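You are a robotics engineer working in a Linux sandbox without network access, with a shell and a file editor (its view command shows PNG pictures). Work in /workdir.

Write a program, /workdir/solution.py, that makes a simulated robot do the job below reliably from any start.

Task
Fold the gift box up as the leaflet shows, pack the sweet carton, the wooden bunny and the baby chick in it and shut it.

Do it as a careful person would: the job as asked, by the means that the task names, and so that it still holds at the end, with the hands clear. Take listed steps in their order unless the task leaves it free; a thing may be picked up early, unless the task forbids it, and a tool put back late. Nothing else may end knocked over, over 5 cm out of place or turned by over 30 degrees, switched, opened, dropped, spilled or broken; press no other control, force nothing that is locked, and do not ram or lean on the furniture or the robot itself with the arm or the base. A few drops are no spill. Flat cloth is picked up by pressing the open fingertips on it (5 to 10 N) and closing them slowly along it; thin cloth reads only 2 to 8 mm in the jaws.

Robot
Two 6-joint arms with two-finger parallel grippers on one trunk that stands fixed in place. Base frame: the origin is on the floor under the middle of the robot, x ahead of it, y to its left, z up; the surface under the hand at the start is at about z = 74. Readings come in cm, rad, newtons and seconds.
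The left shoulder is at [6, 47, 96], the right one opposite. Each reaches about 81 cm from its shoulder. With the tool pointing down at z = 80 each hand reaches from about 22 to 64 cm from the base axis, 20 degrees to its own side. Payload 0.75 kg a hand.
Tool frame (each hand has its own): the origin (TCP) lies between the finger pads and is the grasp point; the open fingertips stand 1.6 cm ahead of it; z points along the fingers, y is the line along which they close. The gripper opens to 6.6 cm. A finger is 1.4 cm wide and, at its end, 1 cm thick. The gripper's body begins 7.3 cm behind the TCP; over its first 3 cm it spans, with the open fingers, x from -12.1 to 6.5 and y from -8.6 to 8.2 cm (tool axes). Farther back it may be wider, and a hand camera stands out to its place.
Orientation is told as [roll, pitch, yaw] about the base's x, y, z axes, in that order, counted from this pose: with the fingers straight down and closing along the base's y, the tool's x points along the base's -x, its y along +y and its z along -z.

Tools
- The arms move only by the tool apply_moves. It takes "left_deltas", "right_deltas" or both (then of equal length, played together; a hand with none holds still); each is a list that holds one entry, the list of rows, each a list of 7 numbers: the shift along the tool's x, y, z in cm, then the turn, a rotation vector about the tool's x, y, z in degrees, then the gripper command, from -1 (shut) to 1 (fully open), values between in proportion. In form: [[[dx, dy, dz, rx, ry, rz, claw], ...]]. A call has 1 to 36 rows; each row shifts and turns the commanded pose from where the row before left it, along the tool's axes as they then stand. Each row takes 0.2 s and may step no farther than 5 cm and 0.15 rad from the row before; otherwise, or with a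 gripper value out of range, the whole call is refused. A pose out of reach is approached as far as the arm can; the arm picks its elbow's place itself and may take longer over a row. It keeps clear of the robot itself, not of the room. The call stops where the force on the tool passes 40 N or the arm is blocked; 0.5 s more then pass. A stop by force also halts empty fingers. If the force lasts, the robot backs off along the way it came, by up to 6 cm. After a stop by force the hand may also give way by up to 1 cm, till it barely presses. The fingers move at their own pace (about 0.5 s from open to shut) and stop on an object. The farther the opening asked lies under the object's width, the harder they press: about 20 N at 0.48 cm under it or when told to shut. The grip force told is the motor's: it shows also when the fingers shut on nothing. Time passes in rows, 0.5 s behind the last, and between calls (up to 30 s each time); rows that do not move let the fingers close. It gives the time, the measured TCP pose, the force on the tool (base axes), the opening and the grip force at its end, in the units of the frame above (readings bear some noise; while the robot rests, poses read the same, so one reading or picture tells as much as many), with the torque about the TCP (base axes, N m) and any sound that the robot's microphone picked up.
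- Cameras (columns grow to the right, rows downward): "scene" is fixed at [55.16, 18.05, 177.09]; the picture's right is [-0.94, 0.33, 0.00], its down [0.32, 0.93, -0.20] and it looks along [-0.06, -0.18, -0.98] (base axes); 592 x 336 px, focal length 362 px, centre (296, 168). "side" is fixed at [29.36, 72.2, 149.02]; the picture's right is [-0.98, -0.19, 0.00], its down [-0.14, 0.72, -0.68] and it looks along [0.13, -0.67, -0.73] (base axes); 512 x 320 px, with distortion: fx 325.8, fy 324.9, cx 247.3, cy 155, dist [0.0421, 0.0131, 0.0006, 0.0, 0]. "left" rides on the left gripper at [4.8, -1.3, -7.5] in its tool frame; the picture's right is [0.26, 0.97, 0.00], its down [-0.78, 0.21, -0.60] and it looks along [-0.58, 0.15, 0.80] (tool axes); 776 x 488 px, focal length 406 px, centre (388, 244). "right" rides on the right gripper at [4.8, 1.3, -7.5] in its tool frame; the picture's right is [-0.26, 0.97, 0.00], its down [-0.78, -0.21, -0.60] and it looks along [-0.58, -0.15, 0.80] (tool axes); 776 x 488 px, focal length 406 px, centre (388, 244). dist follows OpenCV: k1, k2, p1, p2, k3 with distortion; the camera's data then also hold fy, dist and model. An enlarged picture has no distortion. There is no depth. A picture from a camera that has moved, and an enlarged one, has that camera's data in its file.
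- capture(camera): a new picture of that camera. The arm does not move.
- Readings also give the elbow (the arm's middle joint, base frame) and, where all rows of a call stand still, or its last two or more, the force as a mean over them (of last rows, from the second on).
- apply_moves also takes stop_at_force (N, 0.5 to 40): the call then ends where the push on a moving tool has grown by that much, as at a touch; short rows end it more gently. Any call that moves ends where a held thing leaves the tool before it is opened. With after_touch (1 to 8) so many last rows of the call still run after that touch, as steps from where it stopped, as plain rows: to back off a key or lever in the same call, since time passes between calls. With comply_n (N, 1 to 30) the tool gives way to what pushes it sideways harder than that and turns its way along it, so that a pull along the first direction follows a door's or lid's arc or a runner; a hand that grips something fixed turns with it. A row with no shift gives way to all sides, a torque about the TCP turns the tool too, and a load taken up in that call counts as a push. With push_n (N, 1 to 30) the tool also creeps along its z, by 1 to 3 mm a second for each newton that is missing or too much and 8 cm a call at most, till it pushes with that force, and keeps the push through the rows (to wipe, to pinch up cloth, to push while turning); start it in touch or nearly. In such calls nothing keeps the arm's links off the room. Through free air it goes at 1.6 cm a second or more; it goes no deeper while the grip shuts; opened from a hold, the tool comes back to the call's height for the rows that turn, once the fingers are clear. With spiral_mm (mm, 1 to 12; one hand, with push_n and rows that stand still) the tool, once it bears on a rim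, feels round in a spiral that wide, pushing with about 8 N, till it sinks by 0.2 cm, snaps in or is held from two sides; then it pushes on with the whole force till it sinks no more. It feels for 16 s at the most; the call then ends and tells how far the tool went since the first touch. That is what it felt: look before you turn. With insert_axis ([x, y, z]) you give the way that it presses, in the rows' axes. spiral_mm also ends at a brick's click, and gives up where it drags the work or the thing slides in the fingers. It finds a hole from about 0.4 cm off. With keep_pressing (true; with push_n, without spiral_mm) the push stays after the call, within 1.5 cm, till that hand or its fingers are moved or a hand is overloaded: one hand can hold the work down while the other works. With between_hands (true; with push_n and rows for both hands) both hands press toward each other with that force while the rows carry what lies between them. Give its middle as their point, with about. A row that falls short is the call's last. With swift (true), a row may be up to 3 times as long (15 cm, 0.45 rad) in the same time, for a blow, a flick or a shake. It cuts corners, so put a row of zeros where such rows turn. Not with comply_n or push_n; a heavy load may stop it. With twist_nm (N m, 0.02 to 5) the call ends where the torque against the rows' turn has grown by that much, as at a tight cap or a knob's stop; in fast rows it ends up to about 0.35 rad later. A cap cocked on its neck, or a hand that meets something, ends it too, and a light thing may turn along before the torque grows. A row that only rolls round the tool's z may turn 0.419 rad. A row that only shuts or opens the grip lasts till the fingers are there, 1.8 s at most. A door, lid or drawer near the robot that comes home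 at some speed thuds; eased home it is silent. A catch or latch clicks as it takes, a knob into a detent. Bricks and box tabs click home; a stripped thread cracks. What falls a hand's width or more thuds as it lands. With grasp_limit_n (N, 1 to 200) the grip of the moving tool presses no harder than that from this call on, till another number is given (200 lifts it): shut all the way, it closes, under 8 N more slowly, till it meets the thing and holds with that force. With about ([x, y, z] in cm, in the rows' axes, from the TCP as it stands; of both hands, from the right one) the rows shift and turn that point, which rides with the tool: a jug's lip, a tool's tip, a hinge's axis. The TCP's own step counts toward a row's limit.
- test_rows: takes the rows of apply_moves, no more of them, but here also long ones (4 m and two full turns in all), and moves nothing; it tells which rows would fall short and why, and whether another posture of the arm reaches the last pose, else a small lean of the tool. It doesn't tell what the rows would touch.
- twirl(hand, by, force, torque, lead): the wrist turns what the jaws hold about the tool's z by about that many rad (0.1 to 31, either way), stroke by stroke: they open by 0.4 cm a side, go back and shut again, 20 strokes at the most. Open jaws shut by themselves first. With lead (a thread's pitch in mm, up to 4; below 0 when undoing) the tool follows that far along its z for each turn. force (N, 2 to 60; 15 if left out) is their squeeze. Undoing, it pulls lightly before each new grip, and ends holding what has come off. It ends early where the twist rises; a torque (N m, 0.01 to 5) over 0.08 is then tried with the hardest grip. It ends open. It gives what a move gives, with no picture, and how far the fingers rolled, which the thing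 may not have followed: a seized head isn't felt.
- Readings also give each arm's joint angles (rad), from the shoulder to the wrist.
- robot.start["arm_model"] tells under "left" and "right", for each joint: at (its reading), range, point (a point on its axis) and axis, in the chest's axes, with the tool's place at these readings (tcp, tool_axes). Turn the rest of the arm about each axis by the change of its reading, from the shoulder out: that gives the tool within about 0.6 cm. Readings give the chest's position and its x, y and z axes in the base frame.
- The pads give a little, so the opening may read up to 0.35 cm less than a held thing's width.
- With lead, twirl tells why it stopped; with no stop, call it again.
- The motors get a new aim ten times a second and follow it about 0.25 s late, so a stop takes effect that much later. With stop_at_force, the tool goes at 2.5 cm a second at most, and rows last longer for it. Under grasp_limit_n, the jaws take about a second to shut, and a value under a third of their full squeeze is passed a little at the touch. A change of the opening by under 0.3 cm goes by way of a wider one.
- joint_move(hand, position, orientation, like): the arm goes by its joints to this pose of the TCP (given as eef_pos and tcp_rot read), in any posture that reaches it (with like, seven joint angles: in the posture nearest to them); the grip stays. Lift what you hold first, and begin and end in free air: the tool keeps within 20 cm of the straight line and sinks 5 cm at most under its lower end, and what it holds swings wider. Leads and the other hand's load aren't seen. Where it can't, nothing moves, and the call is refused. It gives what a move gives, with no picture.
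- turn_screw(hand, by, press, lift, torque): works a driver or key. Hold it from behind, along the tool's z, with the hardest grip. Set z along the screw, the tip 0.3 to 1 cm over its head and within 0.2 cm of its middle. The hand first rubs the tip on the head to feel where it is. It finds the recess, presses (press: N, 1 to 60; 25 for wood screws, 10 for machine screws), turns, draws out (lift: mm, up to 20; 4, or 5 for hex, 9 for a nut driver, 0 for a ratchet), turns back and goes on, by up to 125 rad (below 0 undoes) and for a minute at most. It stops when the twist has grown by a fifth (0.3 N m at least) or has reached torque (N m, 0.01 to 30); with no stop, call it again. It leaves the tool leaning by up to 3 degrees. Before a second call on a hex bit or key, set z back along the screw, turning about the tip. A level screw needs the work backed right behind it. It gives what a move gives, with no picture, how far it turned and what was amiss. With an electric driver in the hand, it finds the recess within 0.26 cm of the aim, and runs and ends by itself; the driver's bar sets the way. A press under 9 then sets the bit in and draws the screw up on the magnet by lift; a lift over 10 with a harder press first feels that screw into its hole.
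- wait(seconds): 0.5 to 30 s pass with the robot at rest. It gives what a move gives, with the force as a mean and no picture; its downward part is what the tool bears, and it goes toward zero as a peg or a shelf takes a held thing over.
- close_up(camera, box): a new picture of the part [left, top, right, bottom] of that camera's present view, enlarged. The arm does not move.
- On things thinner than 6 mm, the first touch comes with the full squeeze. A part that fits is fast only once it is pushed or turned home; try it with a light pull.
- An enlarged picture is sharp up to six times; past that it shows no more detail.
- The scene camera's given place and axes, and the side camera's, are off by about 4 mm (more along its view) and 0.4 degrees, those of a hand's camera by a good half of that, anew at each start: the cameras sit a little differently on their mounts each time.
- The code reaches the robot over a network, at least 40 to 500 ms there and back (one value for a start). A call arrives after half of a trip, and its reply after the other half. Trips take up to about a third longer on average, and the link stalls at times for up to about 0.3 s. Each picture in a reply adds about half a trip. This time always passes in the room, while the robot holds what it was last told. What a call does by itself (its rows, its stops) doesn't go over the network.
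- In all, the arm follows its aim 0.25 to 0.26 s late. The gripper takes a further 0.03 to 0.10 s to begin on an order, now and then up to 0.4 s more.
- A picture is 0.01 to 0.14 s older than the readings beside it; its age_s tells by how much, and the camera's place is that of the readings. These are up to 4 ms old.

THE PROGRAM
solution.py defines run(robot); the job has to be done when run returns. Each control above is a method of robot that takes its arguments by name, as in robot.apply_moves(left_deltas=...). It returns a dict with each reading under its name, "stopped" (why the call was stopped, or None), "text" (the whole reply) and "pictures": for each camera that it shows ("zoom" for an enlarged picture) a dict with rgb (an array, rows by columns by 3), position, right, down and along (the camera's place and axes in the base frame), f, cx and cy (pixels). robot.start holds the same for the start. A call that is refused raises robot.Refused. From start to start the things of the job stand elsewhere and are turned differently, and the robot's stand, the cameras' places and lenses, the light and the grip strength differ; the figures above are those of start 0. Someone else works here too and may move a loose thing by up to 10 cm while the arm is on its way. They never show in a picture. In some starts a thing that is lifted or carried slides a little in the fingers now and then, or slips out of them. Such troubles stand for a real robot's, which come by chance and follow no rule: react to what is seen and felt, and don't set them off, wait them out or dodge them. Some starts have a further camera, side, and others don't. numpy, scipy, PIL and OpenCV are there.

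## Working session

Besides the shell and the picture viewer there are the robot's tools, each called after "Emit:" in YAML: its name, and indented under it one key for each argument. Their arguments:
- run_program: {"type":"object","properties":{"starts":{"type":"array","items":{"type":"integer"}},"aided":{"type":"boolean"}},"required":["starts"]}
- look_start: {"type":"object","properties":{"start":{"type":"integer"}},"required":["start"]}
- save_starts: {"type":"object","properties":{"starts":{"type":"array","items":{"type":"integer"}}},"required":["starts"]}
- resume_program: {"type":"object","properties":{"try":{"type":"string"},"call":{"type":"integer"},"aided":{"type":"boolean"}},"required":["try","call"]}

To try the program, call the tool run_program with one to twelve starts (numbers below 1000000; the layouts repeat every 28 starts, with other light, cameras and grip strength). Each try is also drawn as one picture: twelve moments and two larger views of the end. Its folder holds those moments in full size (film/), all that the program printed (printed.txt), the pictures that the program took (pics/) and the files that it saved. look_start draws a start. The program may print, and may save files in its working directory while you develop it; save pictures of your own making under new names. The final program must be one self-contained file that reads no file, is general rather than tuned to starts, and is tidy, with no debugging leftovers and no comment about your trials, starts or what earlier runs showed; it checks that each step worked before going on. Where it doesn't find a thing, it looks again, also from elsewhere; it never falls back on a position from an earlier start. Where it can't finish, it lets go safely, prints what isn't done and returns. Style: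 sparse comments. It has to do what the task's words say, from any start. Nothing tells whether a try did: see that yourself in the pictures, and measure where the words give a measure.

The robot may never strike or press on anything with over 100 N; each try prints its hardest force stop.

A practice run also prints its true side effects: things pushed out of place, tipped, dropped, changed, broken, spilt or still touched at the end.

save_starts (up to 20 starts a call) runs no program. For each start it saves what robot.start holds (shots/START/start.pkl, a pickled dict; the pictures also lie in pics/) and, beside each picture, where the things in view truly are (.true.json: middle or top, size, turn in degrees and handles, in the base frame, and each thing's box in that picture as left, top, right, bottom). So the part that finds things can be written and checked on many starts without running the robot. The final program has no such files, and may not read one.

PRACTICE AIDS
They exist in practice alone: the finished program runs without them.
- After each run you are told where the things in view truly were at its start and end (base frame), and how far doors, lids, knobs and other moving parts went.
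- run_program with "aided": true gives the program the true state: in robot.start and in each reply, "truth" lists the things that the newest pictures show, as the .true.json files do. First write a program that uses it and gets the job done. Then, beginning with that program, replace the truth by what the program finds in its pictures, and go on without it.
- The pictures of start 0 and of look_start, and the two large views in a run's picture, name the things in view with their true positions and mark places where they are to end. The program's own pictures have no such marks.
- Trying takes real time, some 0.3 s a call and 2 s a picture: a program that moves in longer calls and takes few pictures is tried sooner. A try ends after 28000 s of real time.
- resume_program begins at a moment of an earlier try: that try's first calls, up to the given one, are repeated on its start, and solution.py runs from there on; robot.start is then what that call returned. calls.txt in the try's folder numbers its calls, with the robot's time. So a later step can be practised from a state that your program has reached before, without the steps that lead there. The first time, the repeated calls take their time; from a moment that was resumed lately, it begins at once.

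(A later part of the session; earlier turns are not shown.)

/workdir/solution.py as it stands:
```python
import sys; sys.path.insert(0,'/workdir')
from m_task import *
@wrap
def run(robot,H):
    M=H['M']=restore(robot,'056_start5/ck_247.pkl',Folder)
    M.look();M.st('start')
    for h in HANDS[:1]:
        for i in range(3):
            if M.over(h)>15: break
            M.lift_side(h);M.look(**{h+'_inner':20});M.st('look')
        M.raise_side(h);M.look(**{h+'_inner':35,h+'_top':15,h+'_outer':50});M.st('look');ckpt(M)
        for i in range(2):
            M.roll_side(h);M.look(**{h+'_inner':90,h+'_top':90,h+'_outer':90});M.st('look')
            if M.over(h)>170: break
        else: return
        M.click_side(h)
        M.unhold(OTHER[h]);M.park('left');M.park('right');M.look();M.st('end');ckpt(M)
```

Emit:
resume_program:
  try: "056_start5"
  call: 247
  aided: true

```text
start 5: the program ran to its end; ended at 599 s after 76 calls; force stops 0; side effects: gift box front is still touched; gift box left inner is still touched; picture: runs/057_start5/film.png
truly, at the start (base frame, cm): gift box middle [34.9, 8.1, 74.1], turned -87.0 degrees; sweet carton middle [54.2, -16.2, 75.5], turned -12.0 degrees; gift box inside top [35.3, 8.1, 74.2], turned -87.0 degrees; wooden bunny middle [52.9, -24.3, 75.3], turned -102.0 degrees; baby chick middle [50.8, -32.0, 76.1], turned -12.0 degrees; gift box right inner wall middle [35.8, -10.4, 74.1], turned to 0.0 degrees (shut 90.0, open 0.0); gift box right wall top middle [35.6, -7.2, 74.1], turned to 0.0 degrees (shut 90.0, open 0.0); gift box right outer wall middle [35.5, -4.0, 74.1], turned to -0.0 degrees (shut 90.0, open 0.0); gift tray middle [52.5, -24.0, 74.5], turned -12.0 degrees; gift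 box right back ear middle [43.6, -2.7, 74.1], turned to 0.0 degrees (shut 90.0, open 0.0); gift box right front ear middle [27.2, -3.5, 74.1], turned to -0.0 degrees (shut 90.0, open 0.0); gift box front wall middle [26.6, 7.7, 74.1], turned to 0.0 degrees (shut 90.0, open 0.0); gift box right lid wing middle [52.1, -1.6, 74.1], turned to 0.0 degrees (shut 90.0, open 0.0); gift box left front ear middle [26.2, 18.9, 74.1], turned to -0.0 degrees (shut 90.0, open 0.0); gift box left outer wall middle [34.3, 20.2, 74.1], turned to -0.0 degrees (shut 90.0, open 0.0); gift box back wall middle [43.2, 8.5, 74.1], turned to -0.0 degrees (shut 90.0, open 0.0)
truly, at the end (base frame, cm): gift box middle [42.0, 8.8, 74.1], turned -98.0 degrees; sweet carton middle [54.2, -16.2, 75.5], turned -12.0 degrees; gift box inside top [42.4, 8.8, 74.2], turned -98.0 degrees; wooden bunny middle [52.9, -24.3, 75.3], turned -102.0 degrees; baby chick middle [50.8, -32.0, 76.1], turned -12.0 degrees; gift box left inner wall middle [43.2, 17.6, 80.6], turned to 44.0 degrees (shut 90.0, open 0.0); gift box front wall middle [36.7, 9.6, 77.1], turned to 90.4 degrees (shut 90.0, open 0.0); gift box left wall top middle [43.6, 20.6, 79.6], turned to 58.4 degrees (shut 90.0, open 0.0); gift box left front ear middle [40.3, 18.1, 76.9], turned to 88.2 degrees (shut 90.0, open 0.0); gift box right front ear middle [37.9, 0.5, 76.9], turned to 89.5 degrees (shut 90.0, open 0.0); gift box left outer wall middle [43.5, 19.3, 76.8], turned to 61.5 degrees (shut 90.0, open 0.0); gift box right inner wall middle [40.8, 0.3, 77.2], turned to 91.1 degrees (shut 90.0, open 0.0); gift box left back ear middle [46.5, 17.4, 77.2], turned to 85.0 degrees (shut 90.0, open 0.0); gift box right outer wall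 middle [40.8, -0.2, 77.1], turned to 89.5 degrees (shut 90.0, open 0.0); gift box left lid wing middle [49.4, 18.4, 85.5], turned to 0.0 degrees (shut 90.0, open 0.0); gift box back wall middle [47.6, 8.1, 77.1], turned to 84.6 degrees (shut 90.0, open 0.0)
truly, parts that move: gift box right inner wall turns from 90 (shut) to 0 (open) degrees: 0 at the start, 0 to 107.8 on the way, 91.1 at the end; gift box right wall top turns from 90 (shut) to 0 (open) degrees: 0 at the start, 0 to 88.7 on the way, 88.2 at the end; gift box right outer wall turns from 90 (shut) to 0 (open) degrees: -0 at the start, -0 to 89.8 on the way, 89.5 at the end; gift box right back ear turns from 90 (shut) to 0 (open) degrees: 0 at the start, 0 to 90.8 on the way, 89.5 at the end; gift box right front ear turns from 90 (shut) to 0 (open) degrees: -0 at the start, -0 to 92.8 on the way, 89.5 at the end; gift box front wall turns from 90 (shut) to 0 (open) degrees: 0 at the start, 0 to 91.4 on the way, 90.4 at the end; gift box right lid wing turns from 90 (shut) to 0 (open) degrees: 0 at the start, 0 to 0.1 on the way, 0.1 at the end; gift box left front ear turns from 90 (shut) to 0 (open) degrees: -0 at the start, -0 to 90.9 on the way, 88.2 at the end
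CKPT  281
CKPT end 323
```

```bash
cd /workdir && ./lg
```

```text
/workdir/runs/057_start5

252 start LFE86 LBE82 box(41.6 8.9 74.1 -7 t0)     chose left [ -0.1   0.    2.2  34.6 -90. ] room 1.3 score -0.0

254 hold -5.0 -2.1 3.88 e 0.3 0.1 0.2 f -0 1 8 Fr91 Ba84 Li4 RFE90 RBE90 RO90 RT88 RI91 box(42.0 8.9 74.2 -8 t1)  
260 down 0.5 23.8 0.24 e 0.1 -0.1 0.2 f -2 1 9   
261 met 0.4 22.5 0.23 e -0.0 -0.0 -0.0 f -2 6 7   
262 caught 0.3 22.3 0.23 e -0.1 -0.2 -0.0 f -2 5 4   
264 62 0.1 18.9 4.74 e -0.4 -0.2 -0.2 f -0 1 -2 LO9 LT26 LI22  
266 off 0.2 24.6 2.43 e -0.3 0.0 -0.1 f 0 -0 1 LT11 LI8  
271 look      chose left [-0.3  2.  20.8] room 1.1 score -0.1

275 up -0.3 6.6 7.14 e -0.1 -0.1 0.0 f -2 3 2 LFE89 LBE88 LO84 LT68 LI21  
276 off -0.5 15.5 6.45 e -0.2 -0.0 -0.2 f -1 -0 1 LFE87 LBE82 LO40 LT37 LI10  
281 look      chose left [ 0.4 16.3 25.6] room 0.8 score -0.4

283 stop 0.5 9.7 6.93 e 0.1 0.2 -0.0 f -2 4 2 LFE90 LBE90 LO90 LT52 LI12     g 2.97
285 110 0.7 8.8 6.13 e 0.3 0.0 0.2 f -2 2 3 LT84 LI16     g 2.97
287 135 0.7 8.1 5.38 e 0.2 -0.3 0.3 f -2 3 4 LT92 LI30     g 2.58
289 155 0.5 8.0 4.42 e 0.0 -0.4 0.3 f -3 1 3 LT94 LI48     g 2.21
291 170 0.5 8.4 3.81 e 0.1 -0.3 0.2 f -2 2 1 LT90 LI73     g 1.48
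293 pinch 0.5 8.4 3.73 e 0.0 -0.4 0.1 f -2 0 8 LI75     g 1.25
295 slide 0.5 8.4 3.00 e -0.0 -0.4 0.1 f 3 -4 10 LT94 LI73     g 1.42
297 off -1.7 8.9 7.48 e -0.2 0.1 -0.2 f 2 -2 -2 LFE88 LBE85 LO64 LT59 LI43     g 2.52
303 look      chose left [ 0.4 15.4 24.4] room 0.8 score -0.6

305 stop 1.0 9.6 6.25 e 0.7 0.6 0.7 f -8 8 16 LFE91 LO68 LT68 LI41  LFE89   g 3.08
307 135 1.0 7.6 6.48 e 0.5 -0.8 1.4 f -6 4 16 LBE90 LO90 LT56     g 2.35
309 155 0.5 8.1 4.31 e 0.0 -0.3 0.2 f -2 1 2 LO88 LT83 LI68     g 1.98
311 170 0.5 8.3 3.83 e -0.0 -0.4 0.2 f -2 0 2 LT94 LI70     g 1.5
313 pinch 0.5 8.3 3.80 e -0.0 -0.5 0.2 f -1 -2 6 LT92 LI75     g 1.23
315 slide 0.4 8.3 3.01 e -0.1 -0.5 0.1 f 3 -4 11      g 1.39
317 off -1.5 8.9 7.57 e -0.1 0.1 -0.1 f 2 -3 -3 LBE85 LO62 LT58 LI44     g 2.52
323 look   
14:19:26
```

```bash
cd /workdir && ls && wc -l m_*.py dev.py fake.py solution.py && cat m_task.py
```

```text
__pycache__
cal1.pkl
cal1.py
cal2.py
cal3.py
cal4.py
col.py
dev.py
fake.py
fr.py
fr2.py
fr3.py
geo.py
lay.py
lg
lib0.py
m_box.py
m_cal.py
m_core.py
m_motion.py
m_plan.py
m_room.py
m_task.py
m_vision.py
old_task1.py
pics
runs
s1.py
s2.py
sheet.py
shots
sol_a.py
sol_b.py
sol_side.py
solution.py
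srch.py
start0
t1.py
trk.py
tune.py
v
why.py
  137 m_box.py
  110 m_cal.py
  163 m_core.py
  161 m_motion.py
   99 m_plan.py
   75 m_room.py
  323 m_task.py
  141 m_vision.py
   92 dev.py
   28 fake.py
   17 solution.py
 1346 total
from m_plan import *

# ---------------------------------------------------------------- folding
PRELOAD = 4.5


def rim_stance(p, inward, edge, tilt, lean, camera):
    """The pose with the lowest corner of the shut fingers' back at p, facing an edge of the card.

    The tool tilts along the edge and leans away from the card; its camera looks along the edge (1) or against it (-1)."""
    R = tool_axes(-Z, cross(camera * edge, -Z))
    R = turn(cross(inward, Z), lean) @ turn(cross(Z, edge), tilt) @ turn(cross(edge, inward), 12) @ R
    return p - R[:, 1] * np.sign(R[:, 1] @ inward) - 0.7 * R[:, 0] * np.sign(R[:, 0] @ edge), R


class Folder(Planner):
    def st(self, tag, h=None):
        o = []
        if h:
            a = self.arms[h]
            o = ['%.1f %.1f %.2f' % tuple(self.box.local(a.pose[0]) + [0, 0, .1]), 'e %.1f %.1f %.1f' % tuple(a.pose[0] - a.goal[0]), 'f %.0f %.0f %.0f' % tuple(a.force)]
        if tag: log('\n%d' % self.robot.n, tag, *o, end=' ')
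        log(short(self), (self.reply.get('stopped') or '')[:90], self.heard(), end='')

    def heard(self):
        return ' '.join(l for l in self.reply.get('text', '').split('\n') if 'click' in l or 'sound' in l or 'heard' in l)[:120]

    def look(self, **guess):
        self.picture('scene')
        self.box = true_box(self)
        views = {c: self.zoom(c, self.box.edges(np.arange(len(EDGE_AT)), np.zeros(len(EDGE_AT)))) for c in self.fixed}
        for y in (-10, 10): self.zoom('scene', self.box.point([[0, y, 3]]))
        self.box = true_box(self)
        keep(self, views)

    def shot(self, *cams):
        for c in cams or ('side',):
            self.zoom(c, self.box.point([[x, y, z] for x in (-10, 12) for y in (-15, 15) for z in (0, 12)]))

    def pressing(self, g, seeds, spread, grip=-1, limit=6.5):
        """Ways to press the blank on the table: a place and a stance."""
        def plan(x, y, *stance):
            R = self.stance(g, *stance)
            return way(self.at(g, x, min(y, limit), CARD) + Z * bear(R, Z, gap_of(grip)), R, grip), ("floor", f"{g} outer", f"{g} top", f"{g} inner")
        return Options(plan, seeds, spread)

    def on_flap(self, g):
        return self.pressing(g, [(0, 18.5, 0, 17, -90), (0, 18.5, 0, 35, 90)], (0, 0.5, 0, 8, 0), 1, 19.5)

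    def on_front(self, g, angle):
        """Ways to pinch the standing front wall."""
        def plan(y, out, camera):
            R = turn(self.box.vector(Y), angle - 90) @ self.stance(g, 0, out, camera)
            return way(self.box.folded({"front": angle}).point([-WIDE - 3.6, SIDE[g] * min(y, 5.5), 0], "front"), R, grip_of(3)), ("front",)
        return Options(plan, [(2.8, 35, -90), (4, 30, 90)], (1, 7, 0), pinch=True)

    def prepare(self, h, work, hold=None, force=0):
        """Chooses how to work, and sets the other hand on the box to suit."""
        hold = None if OTHER[h] in self.holding else hold
        option, grasp, room = self.choose(h, work, hold)
        if room < -0.8:
            raise Failed(f"the {h} hand finds no room to work")
        if hold:
            g, (p, R, grip, *_) = OTHER[h], hold.plan(*grasp)[0]
            back = -4 * R[:, 2] if hold.pinch else 1.2 * Z
            self.travel(g, p + back, R, grip)
            self.move(g, way(p, speed=5), *[way(grip=-1)] * (4 * hold.pinch), way(push=-force / 2 * Z), way(push=-force * Z))
            self.holding[g] = [way(), *[way(grip=grip)] * (3 * hold.pinch), way(p + back, speed=6)]
            self.st('hold', g)
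        return option

    def unhold(self, h):
        if h in self.holding:
            self.move(h, *self.holding.pop(h))

    def catch_edge(self, h, p, R, inward):
        """Sets the shut fingertips on the table and slides them to p, against an edge. Gives how high the table was felt."""
        arm = self.arms[h]
        self.travel(h, p - 1.3 * inward + Z, R, -1)
        self.settle(h)
        self.move(h, way(p - 1.3 * inward, speed=3), way(push=-5 * Z))
        self.st('down', h)
        error = (arm.pose[0] - p) * Z
        self.move(h, way(p + error, push=PRELOAD * inward - 5 * Z, speed=2), *[way(push=PRELOAD * inward - f * Z) for f in (4, 3, 2)])
        self.st('met', h)
        error = error + np.interp((arm.pose[0] - p) @ inward, (-1.3, -0.4, 0, 0.6), (-0.9, 0, 0, 0.6)) * inward
        self.move(h, way(p + error, push=PRELOAD * inward - 1.5 * Z))
        self.st('caught', h)
        return error

    def on_floor(self, g):
        return self.pressing(g, [(0, 1, -25, 25, 30), (0, 4, -25, 45, 80)], (1.5, 2, 8, 8, 20))

    def lift_back(self, h):
        """Raises back wall, lid and tuck flap as one, by the flap's side edge."""
        inward, ahead = self.along(h, 0, -1, 0), self.box.vector(X)

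        def pose(a, tilt):
            c, s = polar(a)
            ce, se = polar(a + min(a / 4, 3))
            R = turn(self.box.vector([ce, 0, se]), -SIDE[h] * np.interp(a, (0, 3, 20, 36), (-1, 12, 15, 35))) @ self.stance(h, -tilt, 0, -12)
            return self.at(h, WIDE + 17.7 * c, 7.84, 17.7 * s) - R[:, 1] * np.sign(R[:, 1] @ inward) + 0.7 * R[:, 0] * np.sign(R[:, 0] @ ahead), R

        def plan(tilt):
            raised = [self.box.folded({"back": a, "lid": 9 * (a > 0)}) for a in (0, 18, 38, 85)]
            return [(way(*pose(a, tilt), -1), box, ("tuck", "lid")) for a, box in zip((0, 20, 44), raised)] + [(None, raised[3], ())]
        option = self.prepare(h, Options(plan, [(14,)], (4,)), self.on_floor(OTHER[h]), 18)
        error = self.catch_edge(h, *pose(0, *option), inward)

        def arc(angles):
            return [way(pose(a, *option)[0] + error, pose(a, *option)[1], push=PRELOAD * inward, speed=12) for a in angles]
        self.move(h, *arc((0.6, 1.6, 3, 6, 10, 15, 20, 25, 30, 35, 40, 44))); self.st('44', h)
        self.call('wait', seconds=6); self.st('held', h)
        self.move(h, *arc((36, 28)), way(), way(pose(28, *option)[0] - 3 * inward)); self.st('off', h)

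    def bend_back(self, h, angle):
        """Hooks the shut fingers behind the tuck flap and bends the back wall over."""
        now = self.box["back"]
        start = max(now - 14, 5)

        def pose(a, y, *option):
            c, s = polar(a)
            stance = (np.interp(a, (start, angle), ends) for ends in zip(option[:3], option[3:]))
            return self.at(h, WIDE + 17.8 * c + 0.9 * s, y, 17.8 * s - 0.9 * c), self.stance(h, *stance)

        def plan(*option):
            return [(way(*pose(start, 10.5, *option), -1), self.box, ())] + \
                   [(way(*pose(a + 6, 5, *option), -1), self.box.folded({"back": a, "lid": 9}), ("tuck", "lid")) for a in np.linspace(now + 10, angle, 5)]
        if now < 40:
            option = self.prepare(h, Options(plan, [(0, 48, 90, 0, 48, 90)], (8, 2, 15, 8, 6, 20)), self.on_floor(OTHER[h]), 18)
        else:
            option = self.prepare(h, Options(plan, [(0, 40, 60, 0, 20, 30), (0, 40, 0, 0, 25, 0)], (8, 4, 25, 8, 8, 25)), self.on_flap(OTHER[h]), 14)
        self.travel(h, *pose(start, 10.5, *option), -1)
        deep = 7.84 - min(2.84, 17.8 * np.radians(now - start) * 0.8)
        self.move(h, way(*pose(start, deep, *option), speed=8), *[way(*pose(a, 5, *option), speed=12) for a in np.linspace(start, angle + 6, 14)[1:]]); self.st('over', h)
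        self.call('wait', seconds=8 if angle > 100 else 5); self.st('held', h); self.shot()
        rest = max(0.6 * angle - 14, start)
        self.move(h, *[way(*pose(a, 5, *option), speed=12) for a in np.linspace(angle, rest, 8)], way(*pose(rest, 11, *option))); self.st('off', h)

    def carry(self, h, x, y, yaw):
        """Moves the box by its standing tuck flap."""
        start, end = self.box.state[:3], np.array([x, y, yaw])
        boxes = [Box(np.r_[start + (end - start) * t, self.box.state[3:]]) for t in np.linspace(0, 1, 7)]

        def pose(box, out, aside, back=0.0):
            c, s = polar(out)
            R = tool_axes(box.vector([-c, -SIDE[h] * s, 0], "tuck"), box.vector([0, 0, -SIDE[h]], "tuck"))
            return box.point([TUCK_AT + 1.0, SIDE[h] * aside, 0], "tuck") - back * R[:, 2], R
        option = self.prepare(h, Options(lambda *o: [(way(*pose(box, *o), 0), box, ("tuck", "lid")) for box in boxes[::3]], [(30, 4), (55, 5)], (12, 0.5)))
        self.travel(h, *pose(self.box, *option, 7), 1)
        self.move(h, way(*pose(self.box, *option), speed=8), way(grip=-1), way(), way(), way()); self.st('pinched', h)
        path = [pose(box, *option) for box in boxes]
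        self.move(h, *[way(p + 3 * Z, R, speed=6) for p, R in path], way(), way()); self.st('carried', h)
        self.move(h, way(*path[-1], speed=4), way(), way(grip=1), way(), way(), way(*pose(boxes[-1], *option, 7), speed=8)); self.st('off', h)
        self.box = boxes[-1]

    def lift_front(self, h, test=False):
        forward, edge = self.box.vector(X), self.along(h, 0, 1, 0)

        def pose(a, aside, tilt, lean, camera):
            c, s = polar(a)
            r = np.interp(a, (20, 45), (5.98, 4.8))
            p = self.at(h, -WIDE - r * c - 0.1 * s, aside, r * s)
            return rim_stance(p, forward, edge, tilt, np.interp(a, (0, 10, 50), (-1, lean, lean + 3)), camera)

        def plan(*option):
            return [(way(*pose(a, *option), -1), self.box.folded({"front": a}), ("front",)) for a in (0, 12, 50, 95)]
        work = Options(plan, [(3.5, 11, 11, 1), (3.5, 11, 11, -1)], (0.4, 3, 0, 0))
        hold = self.pressing(OTHER[h], [(2, 3, -22, 30, 182)], (0.7, 0.5, 7, 7, 20))
        option = self.prepare(h, work, hold, 18)
        error = self.catch_edge(h, *pose(0, *option), forward)

        def arc(angles, speed):
            return [way(pose(a, *option)[0] + error, pose(a, *option)[1], push=np.interp(a, (40, 70), (PRELOAD, 0)) * forward, speed=speed) for a in angles]
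        self.move(h, *arc((2, 5, 10, 17, 25, 33, 42), 8)); self.st('42', h)
        if test:
            R = pose(0, *option)[1]
            self.move(h, way(self.at(h, -13.3, 3.5, 3)), way(self.at(h, -13.3, 3.5, 6)), way(self.at(h, -9.8, 3.5, 6), R), way(self.at(h, -10.3, 3.5, 0.3), push=-3 * Z)); self.call('wait', seconds=10); self.move(h, way(self.at(h, -11, 3.5, 3)))
            return
        self.move(h, *arc(np.linspace(50, 100, 7), 6)); self.st('over', h)
        self.call('wait', seconds=5); self.st('held', h); self.shot()
        self.move(h, way(self.at(h, -9, option[0], 5.2), speed=8), way(self.at(h, -9.5, option[0], 7))); self.st('off', h)

    def bend_front(self, h, angle):
        start = self.box["front"] - 22

        def pose(a, aside, *stance):
            R, box = self.stance(h, *stance), self.box.folded({"front": a})
            n = -box.vector(Z, "front")
            return box.point([-WIDE - 4.8, SIDE[h] * aside, 0], "front") + n * (0.1 + bear(R, n)), R

        def plan(*option):
            return [(way(*pose(start, *option), -1), self.box, ())] + [(way(*pose(a, *option), -1), self.box.folded({"front": a}), ("front",)) for a in np.linspace(start + 22, angle, 4)]
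        option = self.prepare(h, Options(plan, [(2.2, -22, 12, 90)], (0.5, 6, 8, 20)), self.on_flap(OTHER[h]), 14)
        self.travel(h, *pose(start, *option), -1)
        self.move(h, *[way(*pose(a, *option), speed=6) for a in np.linspace(start, angle, 16)[1:]]); self.st('over', h)
        self.call('wait', seconds=8); self.st('held', h); self.shot()
        self.move(h, *[way(*pose(a, *option), speed=8) for a in np.linspace(angle, 65, 7)[1:]]); self.st('off', h)

    def fold_ear(self, h, wall, angle):
        name, d = f"{h} {wall} ear", 1 if wall == "back" else -1
        start = self.box[name] - 22

        def pose(a, *option):
            R = self.stance(h, *(np.interp(a, (55, 145), ends) for ends in zip(option[:3], option[3:])))
            box = self.box.folded({name: a})
            n = -box.vector(Z, name)
            return box.point([d * 8.3, SIDE[h] * (EAR_AT + 3.9), 0], name) + n * (0.1 + bear(R, n)), R

        def plan(*option):
            return [(way(*pose(start, *option), -1), self.box, ())] + [(way(*pose(a, *option), -1), self.box.folded({name: a}), (name,)) for a in np.linspace(start + 22, angle, 7)]
        seeds = [(3, 45, 82, -24, 59, 70)] if d > 0 else [(-15, 8, 135, -7, 9, 185), (-18, 38, 40, -12, 62, 76)]
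        option = self.prepare(h, Options(plan, seeds, (10, 10, 30) * 2), self.on_front(OTHER[h], self.box["front"]), 5)
        self.travel(h, *pose(start, *option), -1)
        self.move(h, *[way(*pose(a, *option), speed=6) for a in np.linspace(start, angle, 16)[1:]]); self.st('over', h)
        self.call('wait', seconds=8); self.st('held', h); self.shot()
        self.move(h, *[way(*pose(a, *option), speed=8) for a in np.linspace(angle, 65, 7)[1:]]); self.st('off', h)

    def square_back(self, h):
        """Pulls the back wall upright by its ear."""
        name = f"{h} back ear"
        boxes = [self.box.folded({"back": a, name: 90}) for a in (self.box["back"], 90)]

        def pose(box, tilt, camera, back=0):
            R = self.stance(h, 90 - box["back"] - tilt, 0, camera)
            return box.point([8.4, SIDE[h] * (EAR_AT + 3.6), 0], name) - back * R[:, 2], R
        work = Options(lambda *o: [(way(*pose(box, *o), grip_of(2)), box, (name, f"{h} front ear")) for box in boxes], [(45, 0), (38, 180)], (6, 0))
        option = self.prepare(h, work, self.on_front(OTHER[h], 91), 8)
        self.travel(h, *pose(boxes[0], *option, 5), grip_of(3))
        self.move(h, way(*pose(boxes[0], *option), speed=6), *[way(grip=-1)] * 4); self.st('pinched', h)
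        self.move(h, way(*pose(boxes[1], *option), push=-4 * Z, speed=2), *[way(push=-4 * Z)] * 15); self.picture('scene'); self.st('square', h)
        self.move(h, way(), *[way(grip=grip_of(3))] * 3, way(*pose(boxes[1], *option, 5), speed=8)); self.st('off', h)

    def rolled(self, h, outer, over):
        top = min(0.7 * over, 90)
        return self.box.folded({f"{h} outer": outer, f"{h} top": top, f"{h} inner": over - top})

    def lift_side(self, h):
        """Bends a side flap's free end up by its edge."""
        inward, edge = self.along(h, 0, -1, 0), -self.box.vector(X)

        def pose(a, x, tilt):
            c, s = polar(a)
            return rim_stance(self.at(h, x, 15.4 + 5.98 * c, 5.98 * s), inward, edge, np.interp(a, (2, 20), (7, tilt)), np.interp(a, (0, 9, 33), (-1, 12, 25)), -1)

        def plan(*option):
            return [(way(*pose(a, *option), -1), self.rolled(h, 0, a), (f"{h} inner",)) for a in (0, 20, 33, 62)]
        option = self.prepare(h, Options(plan, [(0, 0)], (0.4, 5)), self.on_front(OTHER[h], 91), 8)
        error = self.catch_edge(h, *pose(0, *option), inward)
        arc = [way(pose(a, *option)[0] + error, pose(a, *option)[1], push=-PRELOAD * self.along(h, 0, *polar(a)), speed=8) for a in (2, 5, 9, 19, 33, 48, 62)]
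        self.move(h, *arc); self.picture('scene'); self.st('62', h)
        self.call("wait", seconds=4)
        self.move(h, way(*pose(45, *option), speed=8), way(pose(30, *option)[0] - 3 * inward)); self.st('off', h)

    def on_side(self, h, box, lean, gap, reach, x, tilt):
        """The pose with the inner finger on the back of a side wall's free end, that far from its crease."""
        inward, inner = self.along(h, 0, -1, 0), f"{h} inner"
        R = turn(cross(inward, Z), lean) @ self.stance(h, -tilt, 0, 0)
        n, out = -box.vector(Z, inner), -R[:, 1] * np.sign(R[:, 1] @ inward)
        under = (5.8 - reach) * np.tan(np.radians(np.clip(90 - lean - box[f"{h} outer"] - self.over(h, box), 0, 35)))
        p = box.point([x, SIDE[h] * (INNER_AT + reach), 0], inner) + n * (0.1 + under + bear(R, n, -1)) + (0.5 + gap / 2) * out
        return p, R, grip_of(gap)

    def over(self, h, box=None):
        return sum((box or self.box)[f"{h} {part}"] for part in ("top", "inner"))

    def raise_side(self, h):
        """Gets under a side wall's lifted end and pushes the wall up against the ears."""
        inward, over = self.along(h, 0, -1, 0), self.over(h)
        wall = tuple(f"{h} {part}" for part in ("outer", "top", "inner", "front ear", "back ear"))
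        boxes = [self.rolled(h, *a) for a in ((10, over + 28), (24, max(over + 28, 54)), (44, 63), (66, 68), (89, 80), (62, 62), (40, 36))]

        def entry(x, tilt, late):
            R = self.on_side(h, self.box, 28, 0, 0, x, tilt)[1]
            edges = [self.rolled(h, 0, over + a).point([x, SIDE[h] * 21.4, 0], f"{h} inner") for a in (0, 10, 22)]
            under = R[:, 2] * min(edges[0][2] - TABLE - 0.65, 1.6) / -R[2, 2] - R[:, 1] * np.sign(R[:, 1] @ inward) + 0.3 * inward
            return [way(edges[0] + under - 1.8 * inward, R, -1)] + [way(edge + under, speed=4) for edge in edges]

        def course(x, tilt, late):
            return [way(*self.on_side(h, box, lean, 0, reach, x, np.interp(box[f"{h} outer"], (0, 90), (tilt, late))), speed=6)
                    for box, lean, reach in zip(boxes, (28, 26, 22, 20, 20, 20, 22), (3.6, 3, 2.8, 2.6, 2.6, 2.6, 2.6))]

        def plan(*option):
            return [(entry(*option)[0], self.box, wall)] + [(point, box, wall) for point, box in zip(course(*option), boxes)]
        option = self.prepare(h, Options(plan, [(0, 0, 28)], (0.4, 5, 4)), self.on_front(OTHER[h], 91), 8)
        self.travel(h, *entry(*option)[0][:3])
        self.move(h, *entry(*option), *course(*option)[:5], *[way()] * 15); self.picture(h); self.st('up', h)
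        self.move(h, *course(*option)[5:]); self.st('off', h)

    def roll_side(self, h):
        """Rolls a raised side wall over the ears and draws its tabs into their slots between the fingers."""
        arm, outer, over = self.arms[h], self.box[f"{h} outer"], self.over(h)
        wall = tuple(f"{h} {part}" for part in ("outer", "top", "inner", "front ear", "back ear"))
        # the outer wall's and the rolled-over part's angles, the tool's lean and opening, and the finger's place on the inner wall
        course = [(outer, over, 16, 3, 1.2), (outer + 4, over + 16, 16, 3, 1.2), (75, over + 18, 14, 3, 1.2), (91, over + 20, 12, 3, 1.3)]
        course += [c for c in [(90, 110, 8, 2.8, 1.6), (90, 135, 4, 2.4, 2.0), (90, 155, 2, 2, 2.4)] if c[1] > over + 25] + [(90, 170, 0, 1.5, 2.6), (90, 180, 0, 0.7, 2.5)]
        boxes = [self.box] + [self.rolled(h, *c[:2]).folded({"lid": -5}) for c in course[1:]]

        def path(x, tilt, late):
            poses = [self.on_side(h, box, *c[2:], x, np.interp(c[0], (50, 90), (tilt, late))) for box, c in zip(boxes, course)]
            return [(poses[0][0] - 2 * self.box.vector(Z, f"{h} inner"), *poses[0][1:])] + poses
        work = Options(lambda *o: [(way(*pose), box, wall) for pose, box in zip(path(*o), [self.box] + boxes)], [(0.8, 20, 31)], (0.3, 6, 2))
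        poses = path(*self.prepare(h, work, self.on_front(OTHER[h], 91), 8))
        def see(tag): self.st(tag, h); self.picture(h); self.st(''); log(' g', arm.gap, end='')
        self.travel(h, *poses[0])
        self.move(h, *[way(*pose, speed=5) for pose in poses[1:5]]); see('stop')
        for pose, c in zip(poses[5:-1], course[4:]):
            self.move(h, way(*pose, speed=2), way(), way()); see(str(c[1]))
        p, R, _ = poses[-1]
        self.move(h, way(p, R, -1), *[way()] * 5, grasp_limit_n=8); see('pinch')
        self.move(h, way(), way(p - 0.7 * Z, push=-11 * Z, speed=2), way(push=-11 * Z), grasp_limit_n=5); see('slide')
        self.move(h, way(grip=grip_of(2.5), push=-5 * Z), way(), way(p - 4.5 * R[:, 2], speed=8), grasp_limit_n=200); see('off')

    def click_side(self, h):
        """Presses a rolled wall down till its tabs click."""
        def pose(x, *stance):
            R = self.stance(h, *stance)
            return self.at(h, x, 8.85, HIGH + 0.3) + Z * bear(R, Z), R
        option = self.prepare(h, Options(lambda *o: [(way(*pose(*o), -1), self.box, (f"{h} outer", f"{h} top", f"{h} inner"))], [(0, -14, 4, 180), (0, -33, 4, 0)], (0.3, 6, 2, 8)))
        p, R = pose(*option)
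        self.travel(h, p + 1.5 * Z, R, -1)
        self.move(h, way(p, speed=3), way(push=-6 * Z), way(push=-14 * Z), *[way(push=-23 * Z)] * 3); self.st('press', h)
        self.move(h, way(), way(p + 3 * Z, speed=8)); self.st('off', h)
```

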